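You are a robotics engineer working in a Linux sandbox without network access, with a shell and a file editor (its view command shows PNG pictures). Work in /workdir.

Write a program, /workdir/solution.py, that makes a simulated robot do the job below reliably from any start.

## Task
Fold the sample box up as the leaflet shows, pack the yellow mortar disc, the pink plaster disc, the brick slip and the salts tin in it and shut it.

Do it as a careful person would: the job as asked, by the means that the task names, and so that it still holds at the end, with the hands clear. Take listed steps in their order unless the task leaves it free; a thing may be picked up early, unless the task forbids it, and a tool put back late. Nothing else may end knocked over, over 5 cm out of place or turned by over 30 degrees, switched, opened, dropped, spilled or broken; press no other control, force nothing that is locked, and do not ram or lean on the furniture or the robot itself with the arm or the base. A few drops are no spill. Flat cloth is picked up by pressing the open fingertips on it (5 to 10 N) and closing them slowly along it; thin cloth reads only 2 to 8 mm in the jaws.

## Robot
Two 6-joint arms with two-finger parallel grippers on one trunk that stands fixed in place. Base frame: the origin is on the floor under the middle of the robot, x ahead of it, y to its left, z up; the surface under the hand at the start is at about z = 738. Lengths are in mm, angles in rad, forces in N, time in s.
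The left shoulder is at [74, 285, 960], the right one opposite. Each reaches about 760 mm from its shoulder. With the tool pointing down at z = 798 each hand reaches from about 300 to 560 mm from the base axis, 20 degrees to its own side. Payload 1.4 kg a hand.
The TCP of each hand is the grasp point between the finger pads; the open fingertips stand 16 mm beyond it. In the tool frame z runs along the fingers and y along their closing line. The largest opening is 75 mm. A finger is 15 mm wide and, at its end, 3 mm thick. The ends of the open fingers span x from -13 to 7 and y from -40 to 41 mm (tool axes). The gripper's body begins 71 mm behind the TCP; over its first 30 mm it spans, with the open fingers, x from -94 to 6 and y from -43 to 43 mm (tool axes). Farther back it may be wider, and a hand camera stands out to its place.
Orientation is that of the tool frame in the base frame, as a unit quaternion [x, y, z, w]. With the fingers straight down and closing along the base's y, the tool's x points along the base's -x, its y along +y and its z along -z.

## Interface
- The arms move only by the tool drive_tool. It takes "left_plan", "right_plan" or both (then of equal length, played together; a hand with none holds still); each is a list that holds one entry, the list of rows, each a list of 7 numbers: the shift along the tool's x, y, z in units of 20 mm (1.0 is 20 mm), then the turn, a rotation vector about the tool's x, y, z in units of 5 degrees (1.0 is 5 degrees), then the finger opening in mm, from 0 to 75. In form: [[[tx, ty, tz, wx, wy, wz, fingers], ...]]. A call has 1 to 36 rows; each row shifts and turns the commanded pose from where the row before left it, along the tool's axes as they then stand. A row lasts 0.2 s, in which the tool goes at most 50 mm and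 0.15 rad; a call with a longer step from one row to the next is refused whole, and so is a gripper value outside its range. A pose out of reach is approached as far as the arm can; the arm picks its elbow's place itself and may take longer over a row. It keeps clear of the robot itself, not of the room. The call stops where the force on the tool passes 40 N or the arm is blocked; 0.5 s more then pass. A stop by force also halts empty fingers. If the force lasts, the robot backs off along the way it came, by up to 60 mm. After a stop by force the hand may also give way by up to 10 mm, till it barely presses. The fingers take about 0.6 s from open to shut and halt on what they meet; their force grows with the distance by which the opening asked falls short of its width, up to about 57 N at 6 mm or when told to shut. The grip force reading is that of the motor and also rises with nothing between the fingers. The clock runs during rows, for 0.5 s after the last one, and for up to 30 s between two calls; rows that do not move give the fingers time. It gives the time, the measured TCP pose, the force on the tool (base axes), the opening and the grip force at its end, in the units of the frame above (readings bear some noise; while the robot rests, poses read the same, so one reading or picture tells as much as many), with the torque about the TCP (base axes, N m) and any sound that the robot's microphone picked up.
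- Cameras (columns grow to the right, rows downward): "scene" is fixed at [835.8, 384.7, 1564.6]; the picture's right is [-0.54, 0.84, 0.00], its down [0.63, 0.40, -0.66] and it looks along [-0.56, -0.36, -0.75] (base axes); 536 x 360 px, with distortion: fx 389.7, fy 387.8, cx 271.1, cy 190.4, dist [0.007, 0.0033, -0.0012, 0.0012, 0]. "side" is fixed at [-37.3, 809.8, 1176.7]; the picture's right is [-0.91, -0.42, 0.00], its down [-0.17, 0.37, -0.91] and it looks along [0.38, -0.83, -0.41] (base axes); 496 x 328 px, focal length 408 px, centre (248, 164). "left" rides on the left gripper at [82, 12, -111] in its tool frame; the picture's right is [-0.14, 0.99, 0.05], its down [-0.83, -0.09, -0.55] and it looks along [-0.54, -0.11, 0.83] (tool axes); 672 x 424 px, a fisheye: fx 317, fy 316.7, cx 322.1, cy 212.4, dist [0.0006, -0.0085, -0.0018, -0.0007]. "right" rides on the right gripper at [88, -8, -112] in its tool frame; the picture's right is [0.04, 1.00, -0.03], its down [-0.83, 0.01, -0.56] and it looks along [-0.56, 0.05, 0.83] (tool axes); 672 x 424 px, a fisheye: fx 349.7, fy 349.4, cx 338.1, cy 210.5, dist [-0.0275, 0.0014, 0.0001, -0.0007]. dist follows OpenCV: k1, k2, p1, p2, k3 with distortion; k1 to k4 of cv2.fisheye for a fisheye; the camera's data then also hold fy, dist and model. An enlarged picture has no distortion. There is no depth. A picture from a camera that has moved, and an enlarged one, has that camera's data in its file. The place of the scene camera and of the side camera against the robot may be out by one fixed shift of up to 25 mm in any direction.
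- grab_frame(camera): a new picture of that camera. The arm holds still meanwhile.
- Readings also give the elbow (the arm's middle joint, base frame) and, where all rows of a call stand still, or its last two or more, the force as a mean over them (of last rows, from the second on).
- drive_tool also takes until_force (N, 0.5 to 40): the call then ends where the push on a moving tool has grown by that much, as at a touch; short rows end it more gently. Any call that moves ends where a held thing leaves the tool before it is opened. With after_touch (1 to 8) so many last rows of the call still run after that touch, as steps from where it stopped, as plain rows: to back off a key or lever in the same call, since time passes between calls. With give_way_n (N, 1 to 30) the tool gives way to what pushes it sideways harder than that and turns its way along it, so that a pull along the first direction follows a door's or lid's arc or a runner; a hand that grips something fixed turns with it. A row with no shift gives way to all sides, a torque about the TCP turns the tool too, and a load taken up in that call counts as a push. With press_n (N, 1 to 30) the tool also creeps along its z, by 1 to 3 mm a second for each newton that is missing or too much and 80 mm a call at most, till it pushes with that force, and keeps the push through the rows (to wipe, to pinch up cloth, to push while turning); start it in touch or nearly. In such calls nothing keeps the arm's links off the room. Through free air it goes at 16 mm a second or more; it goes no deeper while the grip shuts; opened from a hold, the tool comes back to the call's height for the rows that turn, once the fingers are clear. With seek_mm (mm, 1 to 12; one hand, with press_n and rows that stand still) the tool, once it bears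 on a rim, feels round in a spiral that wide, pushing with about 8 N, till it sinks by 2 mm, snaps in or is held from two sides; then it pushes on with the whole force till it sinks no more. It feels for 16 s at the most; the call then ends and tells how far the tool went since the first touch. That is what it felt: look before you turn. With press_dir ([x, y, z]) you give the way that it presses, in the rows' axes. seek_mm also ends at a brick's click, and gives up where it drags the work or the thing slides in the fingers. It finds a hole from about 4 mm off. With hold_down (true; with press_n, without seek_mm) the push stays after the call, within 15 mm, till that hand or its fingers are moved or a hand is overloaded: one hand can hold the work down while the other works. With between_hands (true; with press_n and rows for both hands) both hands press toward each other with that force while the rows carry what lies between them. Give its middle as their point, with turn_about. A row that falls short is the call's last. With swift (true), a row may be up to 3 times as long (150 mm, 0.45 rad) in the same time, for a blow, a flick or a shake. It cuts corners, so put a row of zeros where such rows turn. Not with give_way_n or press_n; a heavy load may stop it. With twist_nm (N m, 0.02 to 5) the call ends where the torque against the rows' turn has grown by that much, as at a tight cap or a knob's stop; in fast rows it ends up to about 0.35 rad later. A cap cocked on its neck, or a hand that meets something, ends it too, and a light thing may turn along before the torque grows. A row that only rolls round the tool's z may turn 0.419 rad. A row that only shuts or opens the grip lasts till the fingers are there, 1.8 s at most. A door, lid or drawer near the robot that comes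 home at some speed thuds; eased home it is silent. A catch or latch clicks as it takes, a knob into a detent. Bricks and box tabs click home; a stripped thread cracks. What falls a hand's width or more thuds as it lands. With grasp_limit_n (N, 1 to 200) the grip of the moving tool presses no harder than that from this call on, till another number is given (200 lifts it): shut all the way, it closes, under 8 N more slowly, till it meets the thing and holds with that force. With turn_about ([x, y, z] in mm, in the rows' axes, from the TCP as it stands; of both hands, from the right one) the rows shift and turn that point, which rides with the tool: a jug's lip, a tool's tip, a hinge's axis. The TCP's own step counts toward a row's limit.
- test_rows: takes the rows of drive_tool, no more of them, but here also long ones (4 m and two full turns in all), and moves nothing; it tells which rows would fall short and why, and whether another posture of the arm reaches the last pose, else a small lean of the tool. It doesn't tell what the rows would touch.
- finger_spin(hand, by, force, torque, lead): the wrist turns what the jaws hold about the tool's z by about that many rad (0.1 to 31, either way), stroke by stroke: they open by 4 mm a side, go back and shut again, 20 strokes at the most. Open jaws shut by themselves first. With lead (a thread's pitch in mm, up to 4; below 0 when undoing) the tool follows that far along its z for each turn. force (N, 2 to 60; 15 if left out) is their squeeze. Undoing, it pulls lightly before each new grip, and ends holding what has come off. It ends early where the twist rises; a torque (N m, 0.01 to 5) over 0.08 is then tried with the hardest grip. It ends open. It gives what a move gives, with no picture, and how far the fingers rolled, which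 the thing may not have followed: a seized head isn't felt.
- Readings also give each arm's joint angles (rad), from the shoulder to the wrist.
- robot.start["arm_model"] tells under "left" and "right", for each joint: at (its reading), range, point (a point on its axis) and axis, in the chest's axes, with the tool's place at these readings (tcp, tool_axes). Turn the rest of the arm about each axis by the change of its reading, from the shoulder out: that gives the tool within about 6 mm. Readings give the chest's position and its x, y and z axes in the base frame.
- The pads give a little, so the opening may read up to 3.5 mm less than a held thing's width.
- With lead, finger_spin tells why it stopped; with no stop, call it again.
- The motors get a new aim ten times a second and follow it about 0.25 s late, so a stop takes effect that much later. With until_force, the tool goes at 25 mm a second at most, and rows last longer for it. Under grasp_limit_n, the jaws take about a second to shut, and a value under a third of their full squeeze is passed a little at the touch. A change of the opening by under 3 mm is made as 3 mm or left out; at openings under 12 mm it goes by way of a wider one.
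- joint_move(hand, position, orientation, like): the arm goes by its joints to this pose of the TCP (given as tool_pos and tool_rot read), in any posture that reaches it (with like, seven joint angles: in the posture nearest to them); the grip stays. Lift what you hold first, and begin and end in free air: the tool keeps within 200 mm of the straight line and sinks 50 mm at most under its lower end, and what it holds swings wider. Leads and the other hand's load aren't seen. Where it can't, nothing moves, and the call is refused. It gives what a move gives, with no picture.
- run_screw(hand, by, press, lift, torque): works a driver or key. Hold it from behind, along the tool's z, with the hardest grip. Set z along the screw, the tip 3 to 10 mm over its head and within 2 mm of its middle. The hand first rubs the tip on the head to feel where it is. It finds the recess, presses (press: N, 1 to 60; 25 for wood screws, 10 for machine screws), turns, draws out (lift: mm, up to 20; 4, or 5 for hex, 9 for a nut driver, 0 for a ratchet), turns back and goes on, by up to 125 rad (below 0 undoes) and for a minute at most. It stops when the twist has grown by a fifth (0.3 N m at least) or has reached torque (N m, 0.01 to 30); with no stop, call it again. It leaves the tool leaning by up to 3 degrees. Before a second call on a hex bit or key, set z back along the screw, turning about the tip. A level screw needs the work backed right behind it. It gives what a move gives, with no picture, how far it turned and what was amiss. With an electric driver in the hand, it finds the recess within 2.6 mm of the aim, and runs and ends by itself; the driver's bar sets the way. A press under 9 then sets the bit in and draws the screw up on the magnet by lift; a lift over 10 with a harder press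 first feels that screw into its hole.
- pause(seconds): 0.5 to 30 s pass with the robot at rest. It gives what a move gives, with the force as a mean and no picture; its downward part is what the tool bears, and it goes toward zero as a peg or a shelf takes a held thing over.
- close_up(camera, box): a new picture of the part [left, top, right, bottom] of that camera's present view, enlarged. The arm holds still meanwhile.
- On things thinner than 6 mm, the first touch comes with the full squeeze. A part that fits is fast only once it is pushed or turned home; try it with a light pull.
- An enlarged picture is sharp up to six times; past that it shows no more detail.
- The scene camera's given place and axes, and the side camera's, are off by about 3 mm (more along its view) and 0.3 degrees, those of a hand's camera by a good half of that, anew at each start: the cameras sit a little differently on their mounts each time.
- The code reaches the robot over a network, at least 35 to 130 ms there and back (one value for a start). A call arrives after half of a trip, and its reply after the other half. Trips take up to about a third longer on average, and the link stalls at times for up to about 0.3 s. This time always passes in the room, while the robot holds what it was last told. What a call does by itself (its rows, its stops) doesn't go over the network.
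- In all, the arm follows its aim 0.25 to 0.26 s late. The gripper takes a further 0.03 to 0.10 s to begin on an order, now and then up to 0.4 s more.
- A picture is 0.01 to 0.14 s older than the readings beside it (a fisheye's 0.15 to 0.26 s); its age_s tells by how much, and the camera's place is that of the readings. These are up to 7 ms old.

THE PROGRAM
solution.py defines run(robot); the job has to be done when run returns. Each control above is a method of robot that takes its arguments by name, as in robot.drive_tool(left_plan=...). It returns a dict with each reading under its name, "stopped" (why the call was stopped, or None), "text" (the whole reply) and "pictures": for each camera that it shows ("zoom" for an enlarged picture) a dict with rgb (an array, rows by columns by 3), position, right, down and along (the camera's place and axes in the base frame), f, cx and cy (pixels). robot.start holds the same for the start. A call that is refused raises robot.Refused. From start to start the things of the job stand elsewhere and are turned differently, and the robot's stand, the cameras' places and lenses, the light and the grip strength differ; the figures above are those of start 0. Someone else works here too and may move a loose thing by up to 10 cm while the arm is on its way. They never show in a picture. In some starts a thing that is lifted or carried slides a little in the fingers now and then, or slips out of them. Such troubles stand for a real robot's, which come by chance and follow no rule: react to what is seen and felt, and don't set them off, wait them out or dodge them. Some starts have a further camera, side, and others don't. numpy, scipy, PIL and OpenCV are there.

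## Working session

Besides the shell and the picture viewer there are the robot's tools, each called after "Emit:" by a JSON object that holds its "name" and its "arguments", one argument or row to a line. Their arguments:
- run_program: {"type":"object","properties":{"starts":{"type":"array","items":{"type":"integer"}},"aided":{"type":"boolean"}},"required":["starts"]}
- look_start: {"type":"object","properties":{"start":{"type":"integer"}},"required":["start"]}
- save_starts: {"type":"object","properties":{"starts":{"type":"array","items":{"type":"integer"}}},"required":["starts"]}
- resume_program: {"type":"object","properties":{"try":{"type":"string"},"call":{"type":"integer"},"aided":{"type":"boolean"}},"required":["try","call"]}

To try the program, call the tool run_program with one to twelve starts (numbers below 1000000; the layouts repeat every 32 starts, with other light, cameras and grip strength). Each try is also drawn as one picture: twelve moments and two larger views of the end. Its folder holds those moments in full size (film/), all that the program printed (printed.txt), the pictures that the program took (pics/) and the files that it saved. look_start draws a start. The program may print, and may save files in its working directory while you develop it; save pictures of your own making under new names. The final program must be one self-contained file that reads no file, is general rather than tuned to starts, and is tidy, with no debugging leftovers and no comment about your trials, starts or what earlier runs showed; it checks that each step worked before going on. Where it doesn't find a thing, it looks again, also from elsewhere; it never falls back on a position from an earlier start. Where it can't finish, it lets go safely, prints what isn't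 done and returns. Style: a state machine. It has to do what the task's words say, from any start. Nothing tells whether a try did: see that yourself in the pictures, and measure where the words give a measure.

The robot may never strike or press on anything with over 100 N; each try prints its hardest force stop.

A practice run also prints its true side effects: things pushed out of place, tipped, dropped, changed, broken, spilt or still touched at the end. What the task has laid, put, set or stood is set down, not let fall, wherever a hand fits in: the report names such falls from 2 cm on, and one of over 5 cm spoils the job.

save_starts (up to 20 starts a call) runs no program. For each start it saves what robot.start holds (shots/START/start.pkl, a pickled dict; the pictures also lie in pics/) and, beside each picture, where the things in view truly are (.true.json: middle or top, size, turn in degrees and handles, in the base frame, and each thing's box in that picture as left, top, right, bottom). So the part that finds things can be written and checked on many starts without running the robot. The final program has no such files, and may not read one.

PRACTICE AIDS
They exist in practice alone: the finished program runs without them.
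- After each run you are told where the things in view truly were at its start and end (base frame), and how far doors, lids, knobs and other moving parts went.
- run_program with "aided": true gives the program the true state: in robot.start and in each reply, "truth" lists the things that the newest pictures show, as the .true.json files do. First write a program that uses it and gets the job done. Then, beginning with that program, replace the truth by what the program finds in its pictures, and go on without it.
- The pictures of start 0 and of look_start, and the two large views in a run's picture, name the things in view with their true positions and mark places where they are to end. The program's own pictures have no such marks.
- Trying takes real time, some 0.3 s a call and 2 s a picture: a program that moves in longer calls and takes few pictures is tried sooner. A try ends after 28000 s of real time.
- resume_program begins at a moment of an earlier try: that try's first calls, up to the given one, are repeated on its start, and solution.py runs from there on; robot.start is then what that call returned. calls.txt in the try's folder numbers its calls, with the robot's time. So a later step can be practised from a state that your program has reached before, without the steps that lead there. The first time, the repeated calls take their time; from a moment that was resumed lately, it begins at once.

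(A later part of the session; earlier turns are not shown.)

```bash
cd /workdir && for s in 0 1 2 3 4 6; do echo "## $s"; grep -B1 -E "CHEAT" runs/069_start$s/log.txt | cut -c1-220; grep -E "LOST" runs/069_start$s/log.txt | cut -c1-200; done; echo; sed -n '/=== shut/,$p' runs/069_start2/log.txt | cut -c1-200
```

```text
## 0
570 track [472. -83.] 7 q0.38/315 back:92/88(25) lid:86/92(26) flap:60/88(9) | beL=90 beR=93 box[ 1. -5. -0.]
570 CHEAT {'flap': 87.8}
## 1
125 LOST [401.  -1.] 17 q0.13/528 |  box[ -2. -54.  -5.]
125 CHEAT {}
--
619 track [ 430. -184.] -1 q0.34/327 front:80/90 back:94/88(12) lid:86/93(14) flap:56/87(7) |  box[ 1. -9.  0.]
619 CHEAT {'flap': 87.0}
125 LOST [401.  -1.] 17 q0.13/528 |  box[ -2. -54.  -5.]
## 2
613 track [ 430. -112.] -2 q0.29/293 back:50/52(-16) lid:66/51(-10) flap:36/36(-2) beL:98/89 | beL=89 back=52 lid=51 box[3. 1. 0.]
613 CHEAT {'lid': 51.1}
## 3
381 track [430.   1.] 11 q0.45/572 front:4/51(19) top:0/53(21) inner:118/53(21) | 
381 CHEAT {'inner': 52.8, 'top': 53.1, 'front': 51.2}
--
442 track [430.   1.] 11 q0.43/572 front:16/16(50) top:45/59(45) inner:68/53(41) | 
442 CHEAT {'inner': 52.6, 'top': 59.1}
## 4
120 LOST [416.  75.] 8 q0.05/514 |  box[ -2. -73.  -8.]
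120 CHEAT {}
--
562 track [410. -52.] 9 q0.41/261 front:76/90(31) flap:62/55 sideL:92/91(18) sideR:90(22) | 
562 CHEAT {'front': 89.5}
120 LOST [416.  75.] 8 q0.05/514 |  box[ -2. -73.  -8.]
## 6
152 track [347. 276.] 26 q0.39/332 feR:0/-44 | 
152 CHEAT {'front earR': -44.4}
--
697 track [432. -82.] 11 q0.33/302 back:92/88(45) lid:90/94(44) flap:44/86(17) beL:98/90 | back=88 beL=90 box[ 2. -7.  1.]
697 CHEAT {'flap': 85.7}

581 === shut t=1200 real=1119
581 plan 4.6 left [ 427. -100.] -1 here 0s
586 track [427. -99.] -1 q0.30/538 |  box[ 4. -1.  1.]
587  take_hold+3 r[-58 -95  26] e[-1 -2 -3] o9  box[ 4. -1.  1.]
588  shut_lid+5 l[ -1 376  13] e[-1  0  1] o0  box[ 4. -1.  1.]
589  shut_lid+6 l[  4 169 196] e[ 0  4 -3] o0 front=90 lid=8 box[ 5. -5.  0.]
590  shut_lid+8 l[  1 133 109] e[1 5 0] o0 back=65 box[ 5. -5.  0.]
591  shut_lid+8 l[  0 101 103] e[ 0  5 -2] o0 back=82 box[ 5. -5.  0.]
592  shut_lid+8 l[  1  84 135] e[ 1  4 -2] o0 back=89 box[ 5. -5.  0.]
593  shut_lid+8 l[  1  60 157] e[1 5 0] o0 lid=16 box[ 5. -5.  0.]
594  shut_lid+8 l[ -1  85 167] e[-1  2  0] o0 back=87 lid=9 box[ 5. -5.  0.]
595  leave_hold+1 r[-58 -97  26] e[-1 -5 -3] o30  box[ 5. -5.  0.]
596  leave_hold+2 r[-58 -97  69] e[-1 -4 -2] o30  box[ 5. -5.  0.]
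597  shut_lid+10 r[  -2 -103   34] e[-2 -3 -3] o0  box[ 5. -3.  0.]
598  shut_lid+12 l[  0  -9 100] e[0 4 1] o0 back=91 lid=65 box[ 5. -3.  0.]
599  shut_lid+13 r[  -1 -142   95] e[-1 -2 -2] o0  box[ 5. -3.  0.]
600  shut_lid+14 r[ -3 -83  76] e[-3 -2 -5] o0 lid=63 flap=96 box[ 6. -5.  0.]
601  shut_lid+16 l[  1 -11 103] e[1 2 7] o0 r[ -3 -84  74] e[-3 -2 -5] o0  box[ 6. -6. -1.]
602  shut_lid+16 l[  1 -14  99] e[ 1  2 10] o0 r[ -2 -85  67] e[-2 -2 -6] o0 lid=66 flap=98 box[ 6. -6. -1.]
603  shut_lid+16 l[  2 -19  95] e[ 2  0 14] o0 r[ -2 -86  59] e[ -2  -4 -10] o0 lid=68 flap=101 box[ 6. -8. -1.]
604  shut_lid+16 l[  2 -23  94] e[ 2 -3 21] o0 r[ -2 -89  57] e[ -2  -7 -13] o0  box[  7. -11.  -1.]
605  shut_lid+16 l[  2 -25  93] e[ 2 -4 23] o0 r[ -1 -90  56] e[ -1  -8 -14] o0 flap=104 box[  7. -13.  -1.]
606  shut_lid+17 r[  -1 -168   90] e[-1 -2 -1] o0 lid=86 flap=45 box[  7. -13.  -1.]
607  shut_lid+18 l[ -1 -25  57] e[-1 -1  6] o0 lid=88 flap=13 box[  7. -13.  -1.]
608  rise+6 l[ -2 -24  93] e[-2  0  2] o0 back=86 lid=75 flap=36 box[  7. -13.  -1.]
613 track [ 430. -112.] -2 q0.29/293 back:50/52(-16) lid:66/51(-10) flap:36/36(-2) beL:98/89 | beL=89 back=52 lid=51 box[3. 1. 0.]
613 CHEAT {'lid': 51.1}
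613 === finish t=1258 real=1199
!! 615 done real=1202 {'ng the wingR': 2, 'packing': 4}
```

```bash
cd /workdir && sed -n '/=== front/,$p' runs/069_start3/log.txt | cut -c1-170 | head -120
```

```text
345 === front t=677 real=627
345 plan 3.8 right [429.   1.] 11 here 0s
350 track [430.   1.] 11 q0.39/410 | 
351  take_hold+5 l[-37  48  -1] e[-7  3 -6] o0 
352  pinch_up+8 r[  -3 -166   -2] e[-3 -2 -3] o66 
353  pinch_up+10 r[  -3 -163   -2] e[-3 -5 -3] o58 
354  pinch_up+15 r[   0 -151    2] e[ 0 -2  0] o53 inner=5 top=5
355  pinch_up+15 r[  -1 -154    4] e[-1 -4  0] o52 inner=9 top=8
356  pinch_up+15 r[  -2 -157    6] e[-2 -9  2] o41 inner=36 top=4
357  pinch_up+18 r[  -2 -150    8] e[-2  0  0] o75 inner=14 sideR=92 top=-0
358  pinch_up+20 r[  -2 -180    6] e[-2  0 -2] o75 
359  roll_front+8 r[  -1 -200    0] e[-2 -1  2] o75 
360  roll_front+11 r[  -1 -192   18] e[-1  3  1] o75 inner=21 top=4 front=5
361  roll_front+11 r[  -2 -179   40] e[-2  4 -2] o75 inner=29 top=10 front=13
362  roll_front+11 r[  -1 -165   58] e[-1  3 -4] o75 front=26
363  roll_front+11 r[  -2 -140   79] e[-2  1 -4] o75 inner=26 front=48
364  roll_front+11 r[  -2 -122   88] e[-2 -1 -3] o75 top=8 front=61
365  roll_front+12 r[  -2 -207   88] e[-2  2  0] o75 inner=16 top=1 front=27
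366  roll_front+13 r[  -3 -205   38] e[-3 -1 -1] o37 
367  roll_front+14 r[  -2 -108   77] e[-2 -9 -2] o37 inner=23 top=6 front=74
368  roll_front+15 r[  2 -59  36] e[ 2  3 12] o37 inner=33 top=85 front=91
369  roll_front+19 r[  3 -84  27] e[3 0 9] o27 inner=43 top=98 feL=92 feR=93
370  roll_front+19 r[  2 -86  14] e[2 0 3] o24 inner=58
371  roll_front+19 r[  2 -87  14] e[2 3 4] o20 inner=75 top=88 front=89 feL=90 feR=91
372  roll_front+19 r[  2 -89  15] e[2 3 5] o13 inner=99 top=73
373  roll_front+32 r[  0 -92  14] e[0 0 2] o55 
374  rise+6 r[ -3 -92  70] e[-3  0 -4] o55 inner=53 top=53 front=51
375  leave_hold+1 l[-34  48   3] e[-4  3 -2] o0 
376  leave_hold+2 l[-31  45  68] e[-1  0 -2] o0 
381 track [430.   1.] 11 q0.45/572 front:4/51(19) top:0/53(21) inner:118/53(21) | 
381 CHEAT {'inner': 52.8, 'top': 53.1, 'front': 51.2}
381 === front t=745 real=695
381 plan 3.8 right [429.   1.] 10 here 0s
386 track [431.   1.] 11 q0.33/449 | 
387  take_hold+5 l[-35  47  -1] e[-5  2 -6] o0 
388  roll_front+13 r[  -2 -201   41] e[-2  4  2] o37 
389  roll_front+14 r[ -2 -98  76] e[-2  1 -3] o37 
390  roll_front+15 r[ -2 -67  48] e[-2 -5 25] o37 inner=57 top=64 feL=88
391  roll_front+19 r[ -2 -90  48] e[-2 -6 30] o30 inner=54 top=67
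392  roll_front+19 r[ -1 -92  48] e[-1 -6 37] o27 feR=89
393  roll_front+19 r[ -1 -93  47] e[-1 -3 37] o19 top=70 front=43
394  roll_front+19 r[  2 -94  51] e[ 2 -1 41] o0 inner=59 top=68 front=32
395  roll_front+23 r[  6 -93  48] e[ 6  0 26] o16 top=66 front=34
396  roll_front+24 r[  7 -92  51] e[ 7  1 29] o0 inner=62
397  roll_front+26 r[  6 -92  51] e[0 0 0] o0 top=64 feL=93 feR=92
!! front: stopped in row 9 (right hand): the force on the tool passed its limit at 42 N (the readings are from after the stop); the commanded pose is now the measured one
397 === recover t=778 real=725
398  let_go+6 l[-32  44   4] e[-1  2 -1] o0 
399  rise+6 l[-39  55  57] e[ -9  12 -16] o0 
400  let_go+6 r[  7 -92  51] e[0 1 0] o0 
401  rise+6 r[  3 -93  76] e[ -4  -1 -16] o0 inner=53 top=53 front=41
408 track [430.   1.] 11 q0.46/542 front:32/41(50) top:60/53(50) inner:54/53(38) | 
408 === front t=792 real=738
408 plan 3.8 right [430.   1.] 11 here 0s
413 track [430.   1.] 11 q0.30/457 front:32/41 | 
414  take_hold+5 l[-37  46  -1] e[-7  1 -6] o0 
415  roll_front+13 r[  -1 -204   39] e[-1  1  0] o36 
416  roll_front+14 r[ -2 -99  77] e[-2  1 -2] o36 
417  roll_front+15 r[  0 -66  47] e[ 0 -4 24] o37 inner=60 top=64 front=43
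418  roll_front+19 r[  0 -89  47] e[ 0 -5 29] o29 
419  roll_front+19 r[  0 -92  47] e[ 0 -6 36] o25 inner=58 top=66 feL=88 feR=88
420  roll_front+19 r[  0 -97  46] e[ 0 -7 36] o19 sideL=92 front=39
421  roll_front+19 r[  1 -99  46] e[ 1 -6 36] o6 top=72 front=27
422  roll_front+23 r[  1 -95  46] e[ 1 -3 24] o16 
423  roll_front+24 r[  2 -95  43] e[ 2 -2 21] o0 inner=67 feL=98 feR=98
424  roll_front+26 r[ -3 -98   3] e[ -3  -6 -17] o0 inner=82 top=102 front=-0 feL=96 feR=96
425  roll_front+29 r[ -3 -97   6] e[-3 -5 -6] o0 front=6
426  roll_front+23 r[ -2 -93  26] e[-2  0  4] o16 inner=76 top=83 front=14
427  roll_front+24 r[ -1 -93  28] e[-1 -1  6] o0 front=20 feL=98 feR=98
428  roll_front+26 r[ -6 -97   3] e[ -6  -5 -17] o0 inner=83 top=101 front=-0 feL=96 feR=96
429  roll_front+29 r[ -5 -96   5] e[-5 -4 -7] o0 front=5
430  roll_front+23 r[ -3 -92  22] e[-3  0  0] o16 inner=78 top=85 front=13
431  roll_front+24 r[ -2 -93  23] e[-2 -1  1] o0 front=19 feR=97
432  roll_front+26 r[ -4 -96   4] e[ -4  -4 -16] o0 inner=83 top=101 front=-0 feR=96
433  roll_front+29 r[ -5 -96   5] e[-5 -3 -7] o0 front=6
434  roll_front+32 r[ -4 -78   7] e[-4 15 -5] o55 inner=88 top=97 front=1
435  rise+6 r[ -2 -90  72] e[-2  3 -2] o55 inner=53 top=59 front=16
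436  leave_hold+1 l[-34  47   3] e[-4  2 -2] o0 
437  leave_hold+2 l[-33  45  67] e[-3  0 -3] o0 
442 track [430.   1.] 11 q0.43/572 front:16/16(50) top:45/59(45) inner:68/53(41) | 
442 CHEAT {'inner': 52.6, 'top': 59.1}
442 === front t=859 real=801
442 plan 3.8 right [429.   0.] 10 here 0s
447 track [431.   1.] 11 q0.37/428 | 
448  take_hold+5 l[-34  48  -1] e[-4  3 -6] o0 
449  roll_front+13 r[  -2 -205   40] e[-2 -1  1] o37 
450  roll_front+14 r[ -3 -99  77] e[-3  0 -2] o37 
451  roll_front+15 r[ -2 -57  24] e[-2  5  1] o37 inner=77 top=85 front=18
452  roll_front+19 r[ -4 -80   8] e[ -4   4 -10] o29 inner=88 top=94
453  roll_front+19 r[ -5 -81   2] e[-5  5 -9] o25 
454  roll_front+19 r[ -4 -84   2] e[-4  6 -8] o17 top=92
455  roll_front+19 r[ -3 -90   7] e[-3  2 -3] o0 inner=53 top=59
456  roll_front+23 r[ -1 -90  20] e[-1  3 -2] o16 front=16
457  roll_front+24 r[  0 -89  21] e[ 0  3 -1] o0 
458  roll_front+26 r[-14 -95   1] e[-14  -3 -19] o0 
459  roll_front+29 r[-14 -94   1] e[-14  -2 -11] o0 
460  roll_front+23 r[ -6 -89  20] e[-6  3 -2] o16 
461  roll_front+24 r[ -5 -91  22] e[-5  1  0] o1 
462  roll_front+26 r[-15 -96   1] e[-15  -4 -19] o1 
463  roll_front+29 r[-15 -95   2] e[-15  -3 -10] o1 
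464  roll_front+23 r[ -4 -91  21] e[-4  2 -1] o16 
465  roll_front+24 r[ -4 -92  22] e[-4  0  0] o0 
466  roll_front+26 r[-17 -98   0] e[-17  -6 -20] o0 front=4
467  roll_front+29 r[-16 -97   2] e[-16  -5 -10] o0 front=9
468  roll_front+32 r[-13 -84   4] e[-13   9  -8] o55 top=57 front=5
469  rise+6 r[ -2 -89  71] e[-2  4 -3] o55 inner=49 top=54 front=13
470  leave_hold+1 l[-31  48   4] e[-1  3 -1] o0 
471  leave_hold+2 l[-31  48  68] e[-1  3 -2] o0 
476 track [430.   1.] 11 q0.41/573 front:12/13(66) top:60/54(57) inner:46/49(37) | 
476 === front t=926 real=861
!! GiveUp('locking the front wall failed 4 times') ['front:2077', 'attempt:2047']
!! 476 front real=861 {'ng the sideR': 2, 'recovering': 2, 'e front wall': 5}
```

```bash
cd /workdir && for s in 0 1 2 4 6; do echo "## $s"; sed -n '/roll_front+15/,/rise/p' runs/069_start$s/log.txt | cut -c1-130; done
```

```text
## 0
297  roll_front+15 r[  5 -46  32] e[5 2 9] o44 front=91 top=88 inner=37
298  roll_front+19 r[  4 -74  18] e[4 0 0] o34 feL=92 top=98 inner=48 feR=93
299  roll_front+19 r[  1 -76   4] e[ 1 -1 -7] o30 inner=60
301  roll_front+19 r[  0 -81   4] e[ 0 -1 -6] o23 feL=90 front=89 top=77 inner=90 feR=90
302  roll_front+19 r[ -1 -87   6] e[-1 -2 -4] o8 top=70 inner=110
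303  roll_front+23 r[  1 -86  22] e[ 1 -1  0] o16 
304  roll_front+24 r[  1 -86  22] e[ 1 -1  0] o9 
305 heard click, click
305  roll_front+26 r[  1 -88  19] e[ 1 -3 -1] o9 top=81 inner=100
306  roll_front+29 r[  1 -86  21] e[ 1 -1  9] o9 
307  roll_front+32 r[ -3 -88  10] e[-3 -3 -2] o55 
308  rise+6 r[ -1 -87  79] e[-1 -2 -2] o55 
## 1
353  roll_front+15 r[  2 -52  30] e[2 2 7] o43 front=91 top=87 inner=40
354  roll_front+19 r[  0 -79  11] e[ 0  0 -7] o35 feL=92 top=97 inner=52 feR=92
356  roll_front+19 r[ -1 -82   8] e[-1 -1 -3] o29 inner=59
357  roll_front+19 r[ -1 -85   7] e[-1  0 -3] o23 front=89 feL=90 top=88 inner=76 feR=90
358  roll_front+19 r[ -1 -91   8] e[-1 -2 -2] o8 top=69 inner=111
359  roll_front+23 r[ -2 -92  19] e[-2 -2 -3] o16 inner=109
360  roll_front+24 r[ -2 -91  19] e[-2 -1 -3] o9 
361 heard click, click
361  roll_front+26 r[ -3 -92  15] e[-3 -2 -5] o9 top=81 inner=99
362  roll_front+29 r[ -2 -91  17] e[-2 -1  5] o9 
363  roll_front+32 r[ -1 -91  14] e[-1 -1  2] o56 
364  rise+6 r[ -2 -91  77] e[-2 -1 -3] o56 
## 2
327  roll_front+15 r[  5 -56  38] e[ 5  2 15] o40 front=91 top=75 inner=42
328  roll_front+19 r[  5 -82  17] e[ 5 -1 -1] o32 feL=92 top=98 inner=50 feR=92
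329  roll_front+19 r[  4 -84  12] e[ 4 -1  1] o26 inner=60
330  roll_front+19 r[  4 -86  12] e[4 1 2] o21 feL=90 front=89 top=88 inner=75 feR=90
331  roll_front+19 r[  4 -92  13] e[ 4 -1  3] o8 top=67 inner=113
332  roll_front+23 r[  3 -90  16] e[ 3  1 -6] o16 top=72 inner=98
333  roll_front+24 r[  3 -92  17] e[ 3 -1 -5] o9 top=70 inner=110
334 heard click, click
334  roll_front+26 r[  3 -93  12] e[ 3 -2 -8] o9 top=81 inner=100
335  roll_front+29 r[  3 -91  12] e[3 0 0] o9 
336  roll_front+32 r[  4 -92  13] e[ 4 -1  1] o55 
337  rise+6 r[  1 -94  74] e[ 1 -3 -2] o55 
## 4
361  roll_front+15 r[  2 -54  32] e[2 2 9] o37 front=91 top=89 inner=34
362  roll_front+19 r[  3 -79  15] e[ 3  0 -3] o29 feL=90 front=89 top=97 inner=53 feR=90
363  roll_front+19 r[  3 -81  12] e[ 3 -1  1] o24 inner=61
364  roll_front+19 r[  2 -83  12] e[2 2 2] o18 top=80 inner=87
365  roll_front+19 r[  2 -87  13] e[2 0 3] o8 top=69 inner=111
366  roll_front+23 r[  2 -85  13] e[ 2  2 -9] o15 top=74 inner=98
367  roll_front+24 r[  2 -88  13] e[ 2 -1 -9] o9 top=70 inner=110
368  roll_front+26 r[  2 -87   9] e[  2   0 -11] o9 
369  roll_front+26 r[  2 -87   9] e[  2   0 -11] o9 top=73 inner=107
370  roll_front+26 r[  2 -87   9] e[  2   0 -11] o9 
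371  roll_front+26 r[  2 -87   9] e[  2   0 -11] o9 top=76 inner=104
372  roll_front+26 r[  2 -87   9] e[  2   0 -11] o9 
373  roll_front+26 r[  2 -87   9] e[  2   0 -11] o9 top=78 inner=102
374  roll_front+29 r[  2 -87  12] e[2 0 0] o9 
375  roll_front+23 r[  0 -88  19] e[ 0 -1 -3] o16 inner=101
376  roll_front+24 r[  1 -88  19] e[ 1 -1 -3] o9 
377  roll_front+26 r[  1 -88  16] e[ 1 -1 -4] o9 
378  roll_front+26 r[  1 -88  16] e[ 1 -1 -4] o9 
379  roll_front+26 r[  1 -88  16] e[ 1 -1 -4] o9 
380  roll_front+26 r[  1 -88  16] e[ 1 -1 -4] o9 
381  roll_front+26 r[  1 -88  16] e[ 1 -1 -4] o9 
382  roll_front+26 r[  1 -88  16] e[ 1 -1 -4] o9 top=80
383  roll_front+29 r[  2 -88  19] e[ 2 -1  7] o9 
384  roll_front+23 r[ -3 -90  17] e[-3 -3 -5] o16 
385  roll_front+24 r[ -2 -88  18] e[-2 -1 -4] o9 
386 heard click, click
386  roll_front+26 r[ -2 -88  14] e[-2 -1 -6] o9 
387  roll_front+29 r[ -2 -88  17] e[-2 -1  5] o9 
388  roll_front+32 r[ -3 -90   8] e[-3 -3 -4] o55 
389  rise+6 r[ -1 -88  71] e[-1 -1 -3] o55 
## 6
338  roll_front+15 r[  1 -59  42] e[ 2  3 18] o41 front=90 inner=47 top=68
339  roll_front+19 r[  1 -86  11] e[ 1  1 -7] o33 feL=91 inner=54 top=97 feR=91
340  roll_front+19 r[  1 -88   5] e[ 1  0 -6] o28 inner=62
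342  roll_front+19 r[  0 -92   5] e[ 0  0 -5] o20 inner=89 top=79
343  roll_front+19 r[  1 -97   6] e[ 1  0 -4] o8 inner=110 top=70
344  roll_front+23 r[ -1 -99  20] e[-1 -2 -2] o16 
345  roll_front+24 r[ -1 -97  20] e[-1  0 -2] o9 
346 heard click, click
346  roll_front+26 r[ -1 -97  17] e[-1  0 -3] o9 inner=100 top=81
347  roll_front+29 r[ -1 -97  18] e[-1  0  6] o9 
348  roll_front+32 r[ -1 -96  19] e[-1  1  7] o55 
349  rise+6 r[  0 -98  77] e[ 0 -1 -1] o55 
```

```bash
cd /workdir && for s in 0 1 4 6; do echo "## $s"; grep " size" runs/069_start$s/log.txt | tail -1 | cut -c1-60; sed -n '/shut_lid+10/,/rise/p' runs/069_start$s/log.txt | cut -c1-150; done;  grep " size" runs/069_start2/log.txt | tail -1 | cut -c1-60; grep -E "flap[=:]" runs/069_start2/log.txt | cut -c1-150 | head -30
```

```text
## 0
72 size [194.9 178.9  55.6   8.1   0.6] [408.2  44.5 743.1] 
554  shut_lid+10 r[   0 -101   39] e[ 0 -8 -2] o0  box[ 5. -8. -2.]
555  shut_lid+12 l[  1 -10  98] e[ 1  3 -2] o0 back=90 lid=66 box[ 5. -7. -2.]
556  shut_lid+13 r[   0 -135  101] e[0 0 1] o0  box[ 5. -7. -2.]
557  shut_lid+14 r[ -1 -70  88] e[-1  5  3] o0 lid=64 flap=124 box[ 5. -9. -2.]
558  shut_lid+16 l[  1 -12 100] e[1 0 1] o0 r[ -1 -72  88] e[-1  4  4] o0 flap=122 box[ 5. -9. -2.]
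559  shut_lid+16 l[  2 -16  91] e[ 2 -1  0] o0 r[ -3 -73  76] e[-3  3 -1] o0 lid=70 flap=125 box[ 5. -9. -2.]
560  shut_lid+16 l[  2 -18  85] e[ 2 -1  1] o0 r[ -3 -73  71] e[-3  3 -2] o0 lid=74 flap=130 box[ 5. -9. -2.]
561  shut_lid+16 l[  2 -20  82] e[ 2 -1  5] o0 r[ -3 -77  69] e[-3  0 -4] o0 lid=76 box[  5. -10.  -2.]
562  shut_lid+16 l[  1 -20  81] e[ 1 -1  8] o0 r[ -2 -78  69] e[-2 -1 -5] o0 flap=127 box[  5. -10.  -2.]
563  shut_lid+17 r[   1 -160   94] e[ 1  0 -1] o0 back=88 lid=93 flap=87 box[  5. -10.  -2.]
564  shut_lid+18 l[  0 -22  54] e[ 0  0 -1] o0 beL=92 back=90 flap=89 box[  5. -10.  -2.]
565  rise+6 l[  1 -23  93] e[ 1 -1 -3] o0 back=88 box[  5. -10.  -2.]
## 1
71 size [177.6 188.5  54.4   8.2   1.7] [338.8 188.1 743.2] 
603  shut_lid+10 r[  -1 -102   37] e[-1 -4 -3] o0  box[ 4. -6. -1.]
604  shut_lid+12 l[  1 -11 100] e[ 1  2 -2] o0 back=91 lid=66 box[ 4. -6. -1.]
605  shut_lid+13 r[  -1 -139   98] e[-1  0 -1] o0  box[ 4. -6. -1.]
606  shut_lid+14 r[  0 -79  78] e[ 0  2 -7] o0 lid=64 flap=112 box[ 5. -8. -1.]
607  shut_lid+16 l[  3 -15 104] e[ 3 -2  4] o0 r[  0 -79  78] e[ 0  2 -5] o0 flap=114 box[  5. -10.  -1.]
608  shut_lid+16 l[  3 -17 100] e[ 3 -1  8] o0 r[  0 -79  71] e[ 0  2 -5] o0 lid=66 box[  5. -10.  -1.]
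609  shut_lid+16 l[  3 -23  95] e[ 3 -5 11] o0 r[  0 -79  66] e[ 0  2 -7] o0 lid=69 flap=121 box[  5. -13.  -1.]
610  shut_lid+16 l[  2 -25  82] e[ 2 -5  6] o0 r[  0 -82  65] e[ 0 -1 -7] o0 back=89 lid=78 flap=126 box[  5. -13.  -1.]
611  shut_lid+16 l[  2 -24  80] e[ 2 -4  7] o0 r[  0 -83  64] e[ 0 -2 -8] o0 lid=80 box[  5. -13.  -1.]
612  shut_lid+17 r[  -2 -165   91] e[-2 -1 -3] o0 beL=93 lid=94 flap=86 box[  5. -13.  -1.]
613  shut_lid+18 l[ -7 -26  54] e[-7 -3  0] o0 back=90 lid=92 flap=89 box[  5. -13.  -1.]
614  rise+6 l[ -2 -26  93] e[-2 -3 -1] o0 back=88 flap=87 box[  5. -13.  -1.]
## 4
65 size [180.7 182.9  49.    8.1   4.1] [363.9 320.  745. ] 
646  shut_lid+10 r[  0 -99  33] e[ 0 -3 -3] o0  box[ 3. -3.  0.]
647  shut_lid+12 l[ 2 -7 94] e[2 5 0] o0 back=91 lid=65 box[ 3. -3.  0.]
648  shut_lid+13 r[   0 -135   93] e[ 0  1 -1] o0  box[ 3. -3.  0.]
649  shut_lid+14 r[ -2 -80  74] e[-2 -2 -5] o0 lid=62 flap=99 box[ 3. -7.  0.]
650  shut_lid+16 l[  3 -10  98] e[3 3 5] o0 r[ -2 -79  72] e[-2 -1 -5] o0  box[ 3. -7.  0.]
651  shut_lid+16 l[  3 -13  94] e[3 2 8] o0 r[ -2 -80  64] e[-2 -1 -7] o0 lid=66 flap=105 box[ 4. -9.  0.]
652  shut_lid+16 l[  4 -19  91] e[ 4 -1 13] o0 r[ -2 -81  58] e[-2 -2 -9] o0 lid=68 flap=109 box[  4. -12.  -1.]
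653  shut_lid+16 l[  5 -23  86] e[ 5 -4 16] o0 r[ -2 -81  58] e[-2 -3 -9] o0 lid=70 flap=118 box[  5. -15.  -1.]
654  shut_lid+16 l[  5 -22  74] e[ 5 -2  7] o0 r[ -2 -82  57] e[ -2  -3 -10] o0 back=87 lid=81 flap=125 box[  5. -15.  -1.]
655  shut_lid+17 r[  -1 -158   85] e[-1  3 -4] o0 lid=87 flap=90 box[  5. -14.  -1.]
656  shut_lid+18 l[  1 -20  49] e[1 3 0] o0 back=90 lid=92 flap=89 box[  4. -14.  -1.]
657  rise+6 l[  1 -18  87] e[ 1  4 -2] o0 back=88 lid=94 flap=86 box[  4. -14.  -1.]
## 6
71 size [193.4 202.8  53.1   8.1   2.8] [349.1 276.4 751.2] 
681  shut_lid+10 r[   0 -111   33] e[ 0 -6 -6] o0  box[ 4. -7. -1.]
682  shut_lid+12 l[ -2 -10 101] e[-2  4 -3] o0 back=91 lid=66 box[ 4. -7. -1.]
683  shut_lid+13 r[   0 -146   97] e[ 0  0 -1] o0  box[ 4. -7. -1.]
684  shut_lid+14 r[  0 -87  73] e[  0   0 -10] o0 lid=64 flap=101 box[ 4. -8. -1.]
685  shut_lid+16 l[ -1 -12 104] e[-1  3  2] o0 r[  0 -87  73] e[ 0  1 -8] o0  box[ 3. -9. -1.]
686  shut_lid+16 l[ -1 -15 100] e[-1  2  7] o0 r[ -1 -89  66] e[-1  0 -9] o0 lid=66 box[  4. -11.  -1.]
687  shut_lid+16 l[  0 -20  97] e[ 0  0 12] o0 r[  0 -90  61] e[  0  -2 -10] o0 flap=106 box[  4. -14.  -1.]
688  shut_lid+16 l[  1 -26  93] e[ 1 -4 16] o0 r[  0 -92  60] e[  0  -3 -11] o0 lid=70 flap=114 box[  6. -17.  -1.]
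689  shut_lid+16 l[  2 -25  77] e[ 2 -2  5] o0 r[  0 -92  59] e[  0  -4 -12] o0 lid=82 flap=123 box[  6. -17.  -1.]
690  shut_lid+17 r[  -1 -171   88] e[-1  0 -5] o0 back=88 lid=90 flap=89 box[  6. -16.  -1.]
691  shut_lid+18 l[  0 -23  52] e[0 2 0] o0 back=90 box[  6. -17.  -1.]
692  rise+6 l[  1 -24  89] e[ 1  1 -4] o0 lid=94 flap=86 box[  6. -17.  -1.]
71 size [185.7 190.8  51.2   8.6   3.8] [389.9 154.9 741.1] 
353  pinch_up+15 l[  1 325   1] e[ 1  3 -1] o52 flap=10
354  pinch_up+15 l[  1 332   3] e[ 1 10  0] o39 flap=18
355  pinch_up+15 l[  2 337  11] e[ 1 16  7] o30 flap=42
356  pinch_up+18 l[  1 322   7] e[ 2 -1 -1] o74 flap=16
361  crease_back+10 l[  2 345  14] e[ 2 -1  0] o2 flap=37
363  crease_back+11 l[  2 121 253] e[ 2  6 -1] o2 back=76 lid=10 flap=7
364  crease_back+12 l[  1 346  15] e[1 0 1] o2 back=2 lid=-2 flap=37
365  crease_back+13 l[  1 315  22] e[1 1 1] o2 flap=119
366  crease_back+14 l[  1 335  20] e[ 1 -1 -1] o30 flap=61
376 track [449.  47.] -2 q0.28/518 back:0/1(87) lid:0/-2(72) flap:62/61(28) | 
600  shut_lid+14 r[ -3 -83  76] e[-3 -2 -5] o0 lid=63 flap=96 box[ 6. -5.  0.]
602  shut_lid+16 l[  1 -14  99] e[ 1  2 10] o0 r[ -2 -85  67] e[-2 -2 -6] o0 lid=66 flap=98 box[ 6. -6. -1.]
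603  shut_lid+16 l[  2 -19  95] e[ 2  0 14] o0 r[ -2 -86  59] e[ -2  -4 -10] o0 lid=68 flap=101 box[ 6. -8. -1.]
605  shut_lid+16 l[  2 -25  93] e[ 2 -4 23] o0 r[ -1 -90  56] e[ -1  -8 -14] o0 flap=104 box[  7. -13.  -1.]
606  shut_lid+17 r[  -1 -168   90] e[-1 -2 -1] o0 lid=86 flap=45 box[  7. -13.  -1.]
607  shut_lid+18 l[ -1 -25  57] e[-1 -1  6] o0 lid=88 flap=13 box[  7. -13.  -1.]
608  rise+6 l[ -2 -24  93] e[-2  0  2] o0 back=86 lid=75 flap=36 box[  7. -13.  -1.]
613 track [ 430. -112.] -2 q0.29/293 back:50/52(-16) lid:66/51(-10) flap:36/36(-2) beL:98/89 | beL=89 back=52 lid=51 box[3. 1. 0.]
```

```bash
cd /workdir && cat dev/L.py && cat src/d_vision.py src/e_things.py
```

```text
import glob,pickle,json,time,sys,os
os.environ['OMP_NUM_THREADS']='1'
for _f in sorted(glob.glob('/workdir/src/*.py')): exec(compile(open(_f).read(),_f,'exec'))
np.set_printoptions(precision=1,suppress=True,linewidth=220)
def make(cls,d): o=cls.__new__(cls);o.__dict__.update(d);return o
def start(s): return pickle.load(open(f'/workdir/shots/{s%32}/start.pkl','rb'))
def truth0(s): return {t['name']:t for f in glob.glob(f'/workdir/shots/{s%32}/pics/*.true.json') for t in json.load(open(f))['things']}
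def survey(s):
    T,V=pickle.load(open(f'runs/060_start{s}/survey.pkl','rb'));arms={h:Arm(h,start(s)) for h in HANDS}
    V=[make(View,{**v,'arm':arms[v['arm']]}) for v in V]
    b=spot_blank(V,[USUAL_SIZE*k for k in (.93,1,1.07)],range(-90,91,4));q=adjust(b,arms,V,(40,40,30,30,20,20,12,12,8,5,3,3))
    return T,arms,V,b,q
def tile(I,n,name='dev/m.png'):
    I=list(I)+[I[0]*0]*(-len(I)%n);cv2.imwrite(name,np.vstack([np.hstack(I[i:i+n]) for i in range(0,len(I),n)])[...,::-1])
def remask(v):
    X,r=arm_balls(v.arm.root,v.arm.joints(v.state),75.);X=apply(inv(v.pose()),X)
    for p,u,r in zip(X,v.project(X),1.3*r+2):
        if p[2]>.3*norm(p) and norm(p)>2.5*r: cv2.circle(v.blocked,tuple(int(a) for a in u),int(v.lens['f']*r/norm(p)),1,-1)
def mosaic(V,b,tb=None,S={},c=2.6):
    import warnings;warnings.simplefilter('ignore')
    G=level_grid(np.arange(950,50,-c),np.arange(720,-640,-c),b.pose[2,3]);C,K=map(np.array,zip(*[v.plan(G) for v in V]));C[~K]=np.nan
    im=np.nan_to_num(np.exp(np.nanmedian(C,0))-8).clip(0,255).astype(np.uint8)
    if tb: im[abs(tb.inside(G))<2]=(0,255,0);im[abs(tb.room(G)-3)<2]=(255,0,0)
    for n,s in S.items(): G[...,2]=s.pose[2,3]-5;im[abs(s.distance(G)-6)<1.5]={'y':(255,255,0),'p':(255,0,255),'b':(255,0,0),'s':(0,255,255)}[n[0]]
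    return im
exec(open('/workdir/dev/harness.py').read().split('class Debug')[0])
def snap(run,n=None):
    S=pickle.load(open(f'/workdir/runs/{run}/snap.pkl','rb'));j=Job.__new__(Job);j.__dict__.update(thaw(pickle.loads(S[n or max(S)])));return j
def data(run):
    f=open(f'/workdir/runs/{run}/data.pkl','rb')
    while True:
        try: d=pickle.load(f)
        except Exception: return
        d['arms']=thaw(d['arms']);d['box']=thaw(d['box']);d['samples']=thaw(d['samples'])
        d['views']=[make(View,{**v,'arm':d['arms'][v['arm']],'rgb':cv2.imdecode(v['rgb'],1),'blocked':cv2.imdecode(v['blocked'],0)}) for v in d['views']];yield d
def tbox(d):
    b=Box(d['box'].size,None);t=d['truth']['sample box'];P=d['G']@tr(*t['centre'])@rz(t['yaw']);b.pose=tr(*P[:2,3],d['box'].pose[2,3])@rz(yaw_of(P));b.angles.update(d['ang']);return b
def over(v,b,col=(0,255,0),im=None):
    im=v.rgb.copy() if im is None else im;T=inv(v.pose())@b.pose;X=b.rims()[0];X=apply(T,X[~b.hides(X,inv(T)[:3,3])])
    for u in v.project(X[v.shows(X)]): cv2.circle(im,(int(u[0]+.5),int(u[1]+.5)),1,col,-1)
    return im
def marks(v,b,k=1.0,crop=None):
    s=Sight(v,b);im=cv2.resize(v.rgb,None,fx=k,fy=k,interpolation=cv2.INTER_CUBIC);m=cv2.resize(v.blocked,im.shape[1::-1])>0;im[m]=im[m]*.7+(0,0,60)
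    for n,T in b.frames().items():
        X,a=b.lines(n)
        if not len(X): continue
        m=s.match(T[None],X,a)[0]*s.open_to(apply(T,X),b.panels)
        for u,q in zip((v.project(apply(s.placing@T,X))+.5)*k,m):
            if q: cv2.circle(im,(int(u[0]),int(u[1])),1,(0,255,0) if q>.3 else (255,255,0) if q>0 else (255,0,0),-1)
    return im if crop is None else im[:int(crop*k)]
# --------------------------------------------------------------------------
# Pictures
# --------------------------------------------------------------------------

class View:
    """A picture from a hand's camera, with the state of the arm that took it."""

    def __init__(self, picture, hand, arms):
        self.arm, self.state = arms[hand], arms[hand].state()
        self.lens = {key: picture.get(key) for key in ("model", "dist", "f", "fy", "cx", "cy")}
        self.rgb = np.asarray(picture["rgb"])
        given = tr(*picture["position"])
        given[:3, :3] = np.transpose([picture["right"], picture["down"], picture["along"]])
        self.bracket = inv(chain(ROOT[hand], self.arm.motors)[6]) @ given
        self.blocked = np.zeros(self.rgb.shape[:2], np.uint8)
        for arm in arms.values():
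            X, radii = arm_balls(arm.root, arm.joints(), arm.gap)
            X = apply(inv(self.pose()), X)
            for point, pixel, radius in zip(X, self.project(X), 1.3 * radii + (2 if arm is self.arm else 8)):
                if point[2] > 0.3 * norm(point) and norm(point) > 2.5 * radius:
                    cv2.circle(self.blocked, tuple(int(u) for u in pixel), int(self.lens["f"] * radius / norm(point)), 1, -1)

    def pose(self):
        return self.arm.pose(self.state) @ self.bracket @ self.arm.mount

    def project(self, X):
        """The pixels of points that are given in the camera's frame."""
        lens, k = self.lens, self.lens["dist"]
        if lens["model"] == "fisheye":
            r = np.maximum(norm(X[..., :2], axis=-1, keepdims=True), 1e-9)
            angle = np.minimum(np.arctan2(r, X[..., 2:]), 1.4)
            u = X[..., :2] / r * angle * np.polyval([*k[::-1], 1], angle ** 2)
        else:
            u = np.clip(X[..., :2] / np.maximum(X[..., 2:], 1e-6), -2, 2)
            if k is not None:
                square = (u * u).sum(-1, keepdims=True)
                u = u * (np.polyval([k[4], k[1], k[0], 1], square) + 2 * u @ [[k[3]], [k[2]]]) + square * (k[3], k[2])
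        return u * (lens["f"], lens["fy"] or lens["f"]) + (lens["cx"], lens["cy"])

    def shows(self, X):
        """Which points of the camera's frame lie in the picture and not behind an arm."""
        u = self.project(X)
        inner = np.clip(u, 4, np.array(self.blocked.shape[::-1]) - 5)
        return ((u == inner).all(-1) & (X[..., 2] > 0.55 * norm(X, axis=-1))
                & (self.blocked[inner[..., 1].astype(int), inner[..., 0].astype(int)] == 0))

    def colours(self, pixels, blur=0.7):
        """The logarithms of red, green and blue at a two-dimensional array of pixels."""
        image = np.log(cv2.GaussianBlur(self.rgb.astype(np.float32), (0, 0), blur) + 8)
        return cv2.remap(image, pixels.astype(np.float32), None, cv2.INTER_LINEAR, borderMode=cv2.BORDER_REPLICATE)

    def plan(self, grid, blur=0.7):
        """The colours at a grid of points of the base frame, and which of them are in view."""
        X = apply(inv(self.pose()), grid)
        return self.colours(self.project(X), blur), self.shows(X)

    def across(self, X, outward, normal):
        """For edge points in the camera's frame: pixels, outward normals, and shifts along those for each mm."""
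        u = self.project(X)
        slope = (self.project(X[:, None] + 0.1 * np.eye(3)) - u[:, None]) / 0.1
        n = np.einsum("ij,ijk->ik", np.cross(normal, outward), slope)[:, ::-1] * (1, -1)
        n /= norm(n, axis=1)[:, None] + 1e-9
        n *= np.where(np.einsum("ij,ijk,ik->i", outward, slope, n) < 0, -1, 1)[:, None]
        return u, n, np.einsum("ijk,ik->ij", slope, n)


def level_grid(xs, ys, z):
    return np.stack(np.broadcast_arrays(np.asarray(xs, float)[:, None], np.asarray(ys, float), z), -1)


def peak(score, axis_values):
    """For each row, the place and the height of its highest value, between the samples."""
    rows, k = np.arange(len(score)), np.clip(score.argmax(1), 1, score.shape[1] - 2)
    before, top, after = score[rows, k - 1], score[rows, k], score[rows, k + 1]
    share = np.clip(0.5 * (before - after) / np.minimum(before - 2 * top + after, -1e-6), -1, 1)
    return axis_values[k] + share * (axis_values[1] - axis_values[0]), top


def robust_step(J, wanted, x, width):
    """The change of x (unit prior) that makes J @ change come near to most of the wanted shifts."""
    step = np.zeros(len(x))
    for _ in range(8):
        weighed = J.T / (width ** 2 + (J @ step - wanted) ** 2) / 6
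        step = np.linalg.solve(weighed @ J + np.eye(len(x)), weighed @ wanted - x)
    return step


# --------------------------------------------------------------------------
# Finding the flat blank, and the arms' flaws from it
# --------------------------------------------------------------------------

TABLE_HEIGHT = 740.0
USUAL_SIZE = np.array([193, 184, 53, 9, 2.5])


def whiteness(view, grid):
    """From 1 where the picture shows white card to -1 where it shows something darker; 0 out of view."""
    colours, seen = view.plan(grid, 1.0)
    white = np.log(np.percentile(view.rgb[..., 2], 96) + 8)
    return (np.clip((colours[..., 2] - white + 0.42) / 0.15, -1, 1) * seen).astype(np.float32)


def spot_blank(views, sizes, yaws, z=TABLE_HEIGHT, cell=5):
    """The flat blank that best matches the white parts of the pictures, among the given sizes and yaws."""
    grid = level_grid(np.arange(0, 900, cell), np.arange(-600, 850, cell), z)
    white = sum(whiteness(view, grid) for view in views)
    best, found, half = -np.inf, None, 500 // cell
    for size in sizes:
        box = Box(size, None)
        for yaw in yaws:
            shape = np.zeros((2 * half + 1,) * 2, np.float32)
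            for p in box.panels.values():
                corners = (p.outline @ rz(yaw)[:2, :2].T / cell + half)[:, ::-1]
                cv2.fillPoly(shape, [np.round(corners).astype(np.int32)], 1)
            score = cv2.filter2D(white, -1, shape - 0.9 * cv2.GaussianBlur(shape, (0, 0), 30 / cell),
                                 borderType=cv2.BORDER_CONSTANT)
            if score.max() > best:
                best, found = score.max(), (size, tr(*grid.reshape(-1, 3)[score.argmax()]) @ rz(yaw))
    return Box(*found)


def white_edges(view, X, outward, normal, reach):
    """How far from the given edge points white card ends, where that is seen, and pixels for each mm."""
    u, n, gain = view.across(X, outward, normal)
    steps = np.arange(-reach - 2, reach + 2.1, 0.5)
    blue = np.exp(view.colours(u[:, None] + steps[:, None] * n[:, None])[..., 2])
    blue /= np.percentile(view.rgb[..., 2], 96) + 8
    drop = (blue[:, 2:-6] - blue[:, 6:-2]) * (blue[:, :-8] > 0.5)
    shift, height = peak(drop * np.exp(-0.3 * (steps[4:-4] / reach) ** 2), steps[4:-4])
    return shift, height > 0.1, gain


def adjust(box, arms, views, reaches):
    """Fit the arms' flaws and the blank's size and place to the pictures; gives the share of edge that fits."""
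    start = box.pose

    def edges(x):
        for arm, flaws in zip(arms.values(), (x[:30], x[30:60])):
            arm.calibrate(flaws)
        box.resize(USUAL_SIZE + x[60:65] * (15, 15, 4, 2, 2))
        box.pose = start @ tr(*x[65:68] * (50, 50, 8)) @ rz(10 * x[68])
        X, outward, normal = box.rims()
        T = np.array([inv(view.pose()) @ box.pose for view in views])[:, None]
        return apply(T, X + HALF * normal), apply(T, outward) - T[..., :3, 3], apply(T, normal) - T[..., :3, 3]

    x = np.r_[np.concatenate([arm.flaws for arm in arms.values()]), (box.size - USUAL_SIZE) / (15, 15, 4, 2, 2), 0, 0, 0, 0]
    X = edges(x)[0]
    slopes = np.stack([(edges(x + 0.01 * unit)[0] - X) / 0.01 for unit in np.eye(len(x))], -1)
    for reach in reaches:
        J, wanted, in_view = [], [], 0
        for view, slope, X, outward, normal in zip(views, slopes, *edges(x)):
            shift, found, gain = white_edges(view, X, outward, normal, reach)
            found &= view.shows(X)
            in_view += view.shows(X).sum()
            J.append(np.einsum("ij,ijk->ik", gain[found], slope[found]))
            wanted.append(shift[found])
        J, wanted = np.vstack(J), np.concatenate(wanted)
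        step = robust_step(J, wanted, x, max(0.7, reach / 4))
        x = x + step
    edges(x)
    return (abs(J @ step - wanted) < 1.2).sum() / max(in_view, 200)


# --------------------------------------------------------------------------
# The table and the samples on it
# --------------------------------------------------------------------------

def tint(colours):
    """Red and blue against green, from logarithms: the same in light and in shade."""
    return colours[..., ::2] - colours[..., 1:2]


def slopes(colours, seen):
    """The gradient of each colour as a complex number; zero beside what isn't seen."""
    down, right = np.gradient(colours, axis=(0, 1))
    return (down + 1j * right) * cv2.erode(seen.astype(np.uint8), np.ones((3, 3)))[..., None]


class Table:
    """The table's near and right edges, and what stands on it behind the blank."""
    CELL, TALL = 5, 290
    XS, YS = np.arange(100, 950, CELL), np.arange(-750, 800, CELL)

    def __init__(self, views, box):
        self.z = box.pose[2, 3] - HALF
        grid = level_grid(self.XS, self.YS, self.z)
        from_card = box.distance(apply(inv(box.pose), grid))
        looks = bare = brightening = 0
        for hand in HANDS:
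            plans = [view.plan(grid, 1.5) for view in views if view.arm.hand == hand]
            top = np.median(np.vstack([colours[seen & (abs(from_card - 60) < 45)] for colours, seen in plans]), 0)
            for colours, seen in plans:
                looks = looks + seen
                bare = bare + (seen & (norm(tint(colours - top), axis=-1) < 0.11) & (colours[..., 2] < top[2] + 0.3)
                               | seen & ((colours - top) @ (1, 0, -1) > 0))
                slope = slopes(colours, seen & (from_card > 10)).mean(-1)
                brightening = brightening + slope * abs(slope) / (abs(slope) ** 2 + 0.05 ** 2)
        self.edges = self.find_edges(grid[..., :2], brightening)
        strange = (bare < 0.3 * looks + 0.1) & (from_card > 8) & (self.inside(grid) > 60) & (grid[..., 0] > 420)
        strange = cv2.morphologyEx(cv2.medianBlur(strange.astype(np.uint8), 5), cv2.MORPH_CLOSE, np.ones((3, 3)))
        core = cv2.morphologyEx(strange, cv2.MORPH_OPEN, cv2.getStructuringElement(cv2.MORPH_ELLIPSE, (21, 21)))
        standing = strange & (cv2.distanceTransform(1 - core, cv2.DIST_L2, 5) < 7)
        self.free = self.CELL * np.minimum(cv2.distanceTransform(1 - standing, cv2.DIST_L2, 5), 200)

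    @staticmethod
    def find_edges(places, brightening):
        """The two lines at right angles across which it gets brighter most: rows of inward normal and offset."""
        best, edges = -np.inf, None
        for yaw in np.arange(-25, 25.1, 0.5):
            normals, total, offsets = rz(yaw)[:2, :2].T, 0, []
            for normal, part in zip(normals, (places[..., 0] < 450, places[..., 1] < -150)):
                votes, bounds = np.histogram(places[part] @ normal, 400, (-1000, 1000),
                                             weights=(brightening[part] / complex(*normal)).real)
                votes = votes[1:] + votes[:-1]
                total += votes.max()
                offsets.append(bounds[votes.argmax() + 1])
            if total > best:
                best, edges = total, np.c_[normals, offsets]
        return edges

    def inside(self, X):
        """How far points lie within the table's edges."""
        return (X[..., :2] @ self.edges[:, :2].T - self.edges[:, 2]).min(-1)

    def room(self, X):
        """How far points are from what stands on the table."""
        cells = (X[..., :2] - (self.XS[0], self.YS[0])) / self.CELL
        beside = map_coordinates(self.free, np.moveaxis(cells, -1, 0), order=1, mode="nearest")
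        return np.hypot(beside, np.maximum(X[..., 2] - self.z - self.TALL, 0))


BRICK = "brick slip"
TINTS = {"yellow mortar disc": (0.15, -0.5), "pink plaster disc": (0.25, -0.05), BRICK: (0.58, -0.3), "salts tin": (0, 0)}
SAMPLE_HEIGHT = 18.5


class Sample(namedtuple("Sample", "pose half radius")):
    """A flat block with rounded corners; its pose lies in the middle of its top."""

    def distance(self, X):
        Y = apply(inv(self.pose), X)
        beside = block_distance(Y[..., :2], -self.half, self.half) - self.radius
        return np.where(Y[..., 2] > 0, np.hypot(np.maximum(beside, 0), Y[..., 2]), beside)

    def outline(self):
        """Points round the top, from its middle, and the normals there, as complex numbers."""
        if self.radius:
            normals = np.exp(2j * np.pi * np.arange(48) / 48)
            return self.radius * normals, normals
        normals = np.repeat([1, 1j, -1, -1j], 12)
        points = normals * (1 + 1j * np.tile(np.linspace(-0.9, 0.9, 12), 4))
        turn = complex(*self.pose[:2, 0])
        return turn * (points.real * self.half[0] + 1j * points.imag * self.half[1]), turn * normals

    def foot(self):
        """Points round the bottom, in the base frame."""
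        points = self.outline()[0]
        return self.pose[:3, 3] + np.c_[points.real, points.imag, np.full(len(points), -SAMPLE_HEIGHT)]


def find_samples(views, names, low, high, table, cell=1.6):
    """Those of the named samples that the pictures show on the table between two corners."""
    grid = level_grid(np.arange(low[0] - 50, high[0] + 50, cell), np.arange(low[1] - 50, high[1] + 50, cell),
                      table.z + SAMPLE_HEIGHT)
    weights, hue, grain = 1e-3, 0, 0
    for view in views:
        colours, seen = view.plan(grid, 1.0)
        weight = seen * (300 / norm(grid - view.pose()[:3, 3], axis=-1)) ** 3
        square = (slopes(colours, seen) ** 2).mean(-1)
        weights, hue = weights + weight, hue + weight[..., None] * (tint(colours) - view.arm.white)
        grain = grain + weight * square / (abs(square) + (0.015 * cell) ** 2)
    hue, grain = hue / weights[..., None], (grain / weights).ravel()
    within = np.pad(np.ones(np.array(grid.shape[:2]) - 2 * int(50 / cell), bool), int(50 / cell))
    within &= (table.inside(grid) > 0) & (table.room(grid) > 10)
    found = {}
    for name in names:
        if name == BRICK:
            shapes = [Sample(rz(yaw), k * np.array([32.5, 22.5]), 0) for yaw in range(0, 180, 4) for k in (0.93, 1, 1.07)]
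            alike = np.clip((hue[..., 0] - 0.3) / 0.12, 0, 1)
        else:
            shapes = [Sample(np.eye(4), np.zeros(2), radius) for radius in (22.5, 24, 25.5, 27)]
            alike = np.exp(-(((hue - TINTS[name]) / (0.14, 0.24)) ** 2).sum(-1) ** 2)
        alike = cv2.blur(alike * (weights > 0.01), (int(28 / cell),) * 2)
        cells = np.flatnonzero((alike > 0.4) & within)
        best = 0.48
        for shape in shapes if len(cells) else []:
            points, normals = shape.outline()
            shifts = (np.round(points.real / cell) * grid.shape[1] + np.round(points.imag / cell)).astype(int)
            score = sum((grain[cells + shift] / normal ** 2).real for shift, normal in zip(shifts, normals))
            score *= np.sqrt(alike.flat[cells]) / len(points)
            if score.max() > best:
                best = score.max()
                found[name] = shape._replace(pose=tr(*grid.reshape(-1, 3)[cells[score.argmax()]]) @ shape.pose)
    return found
```

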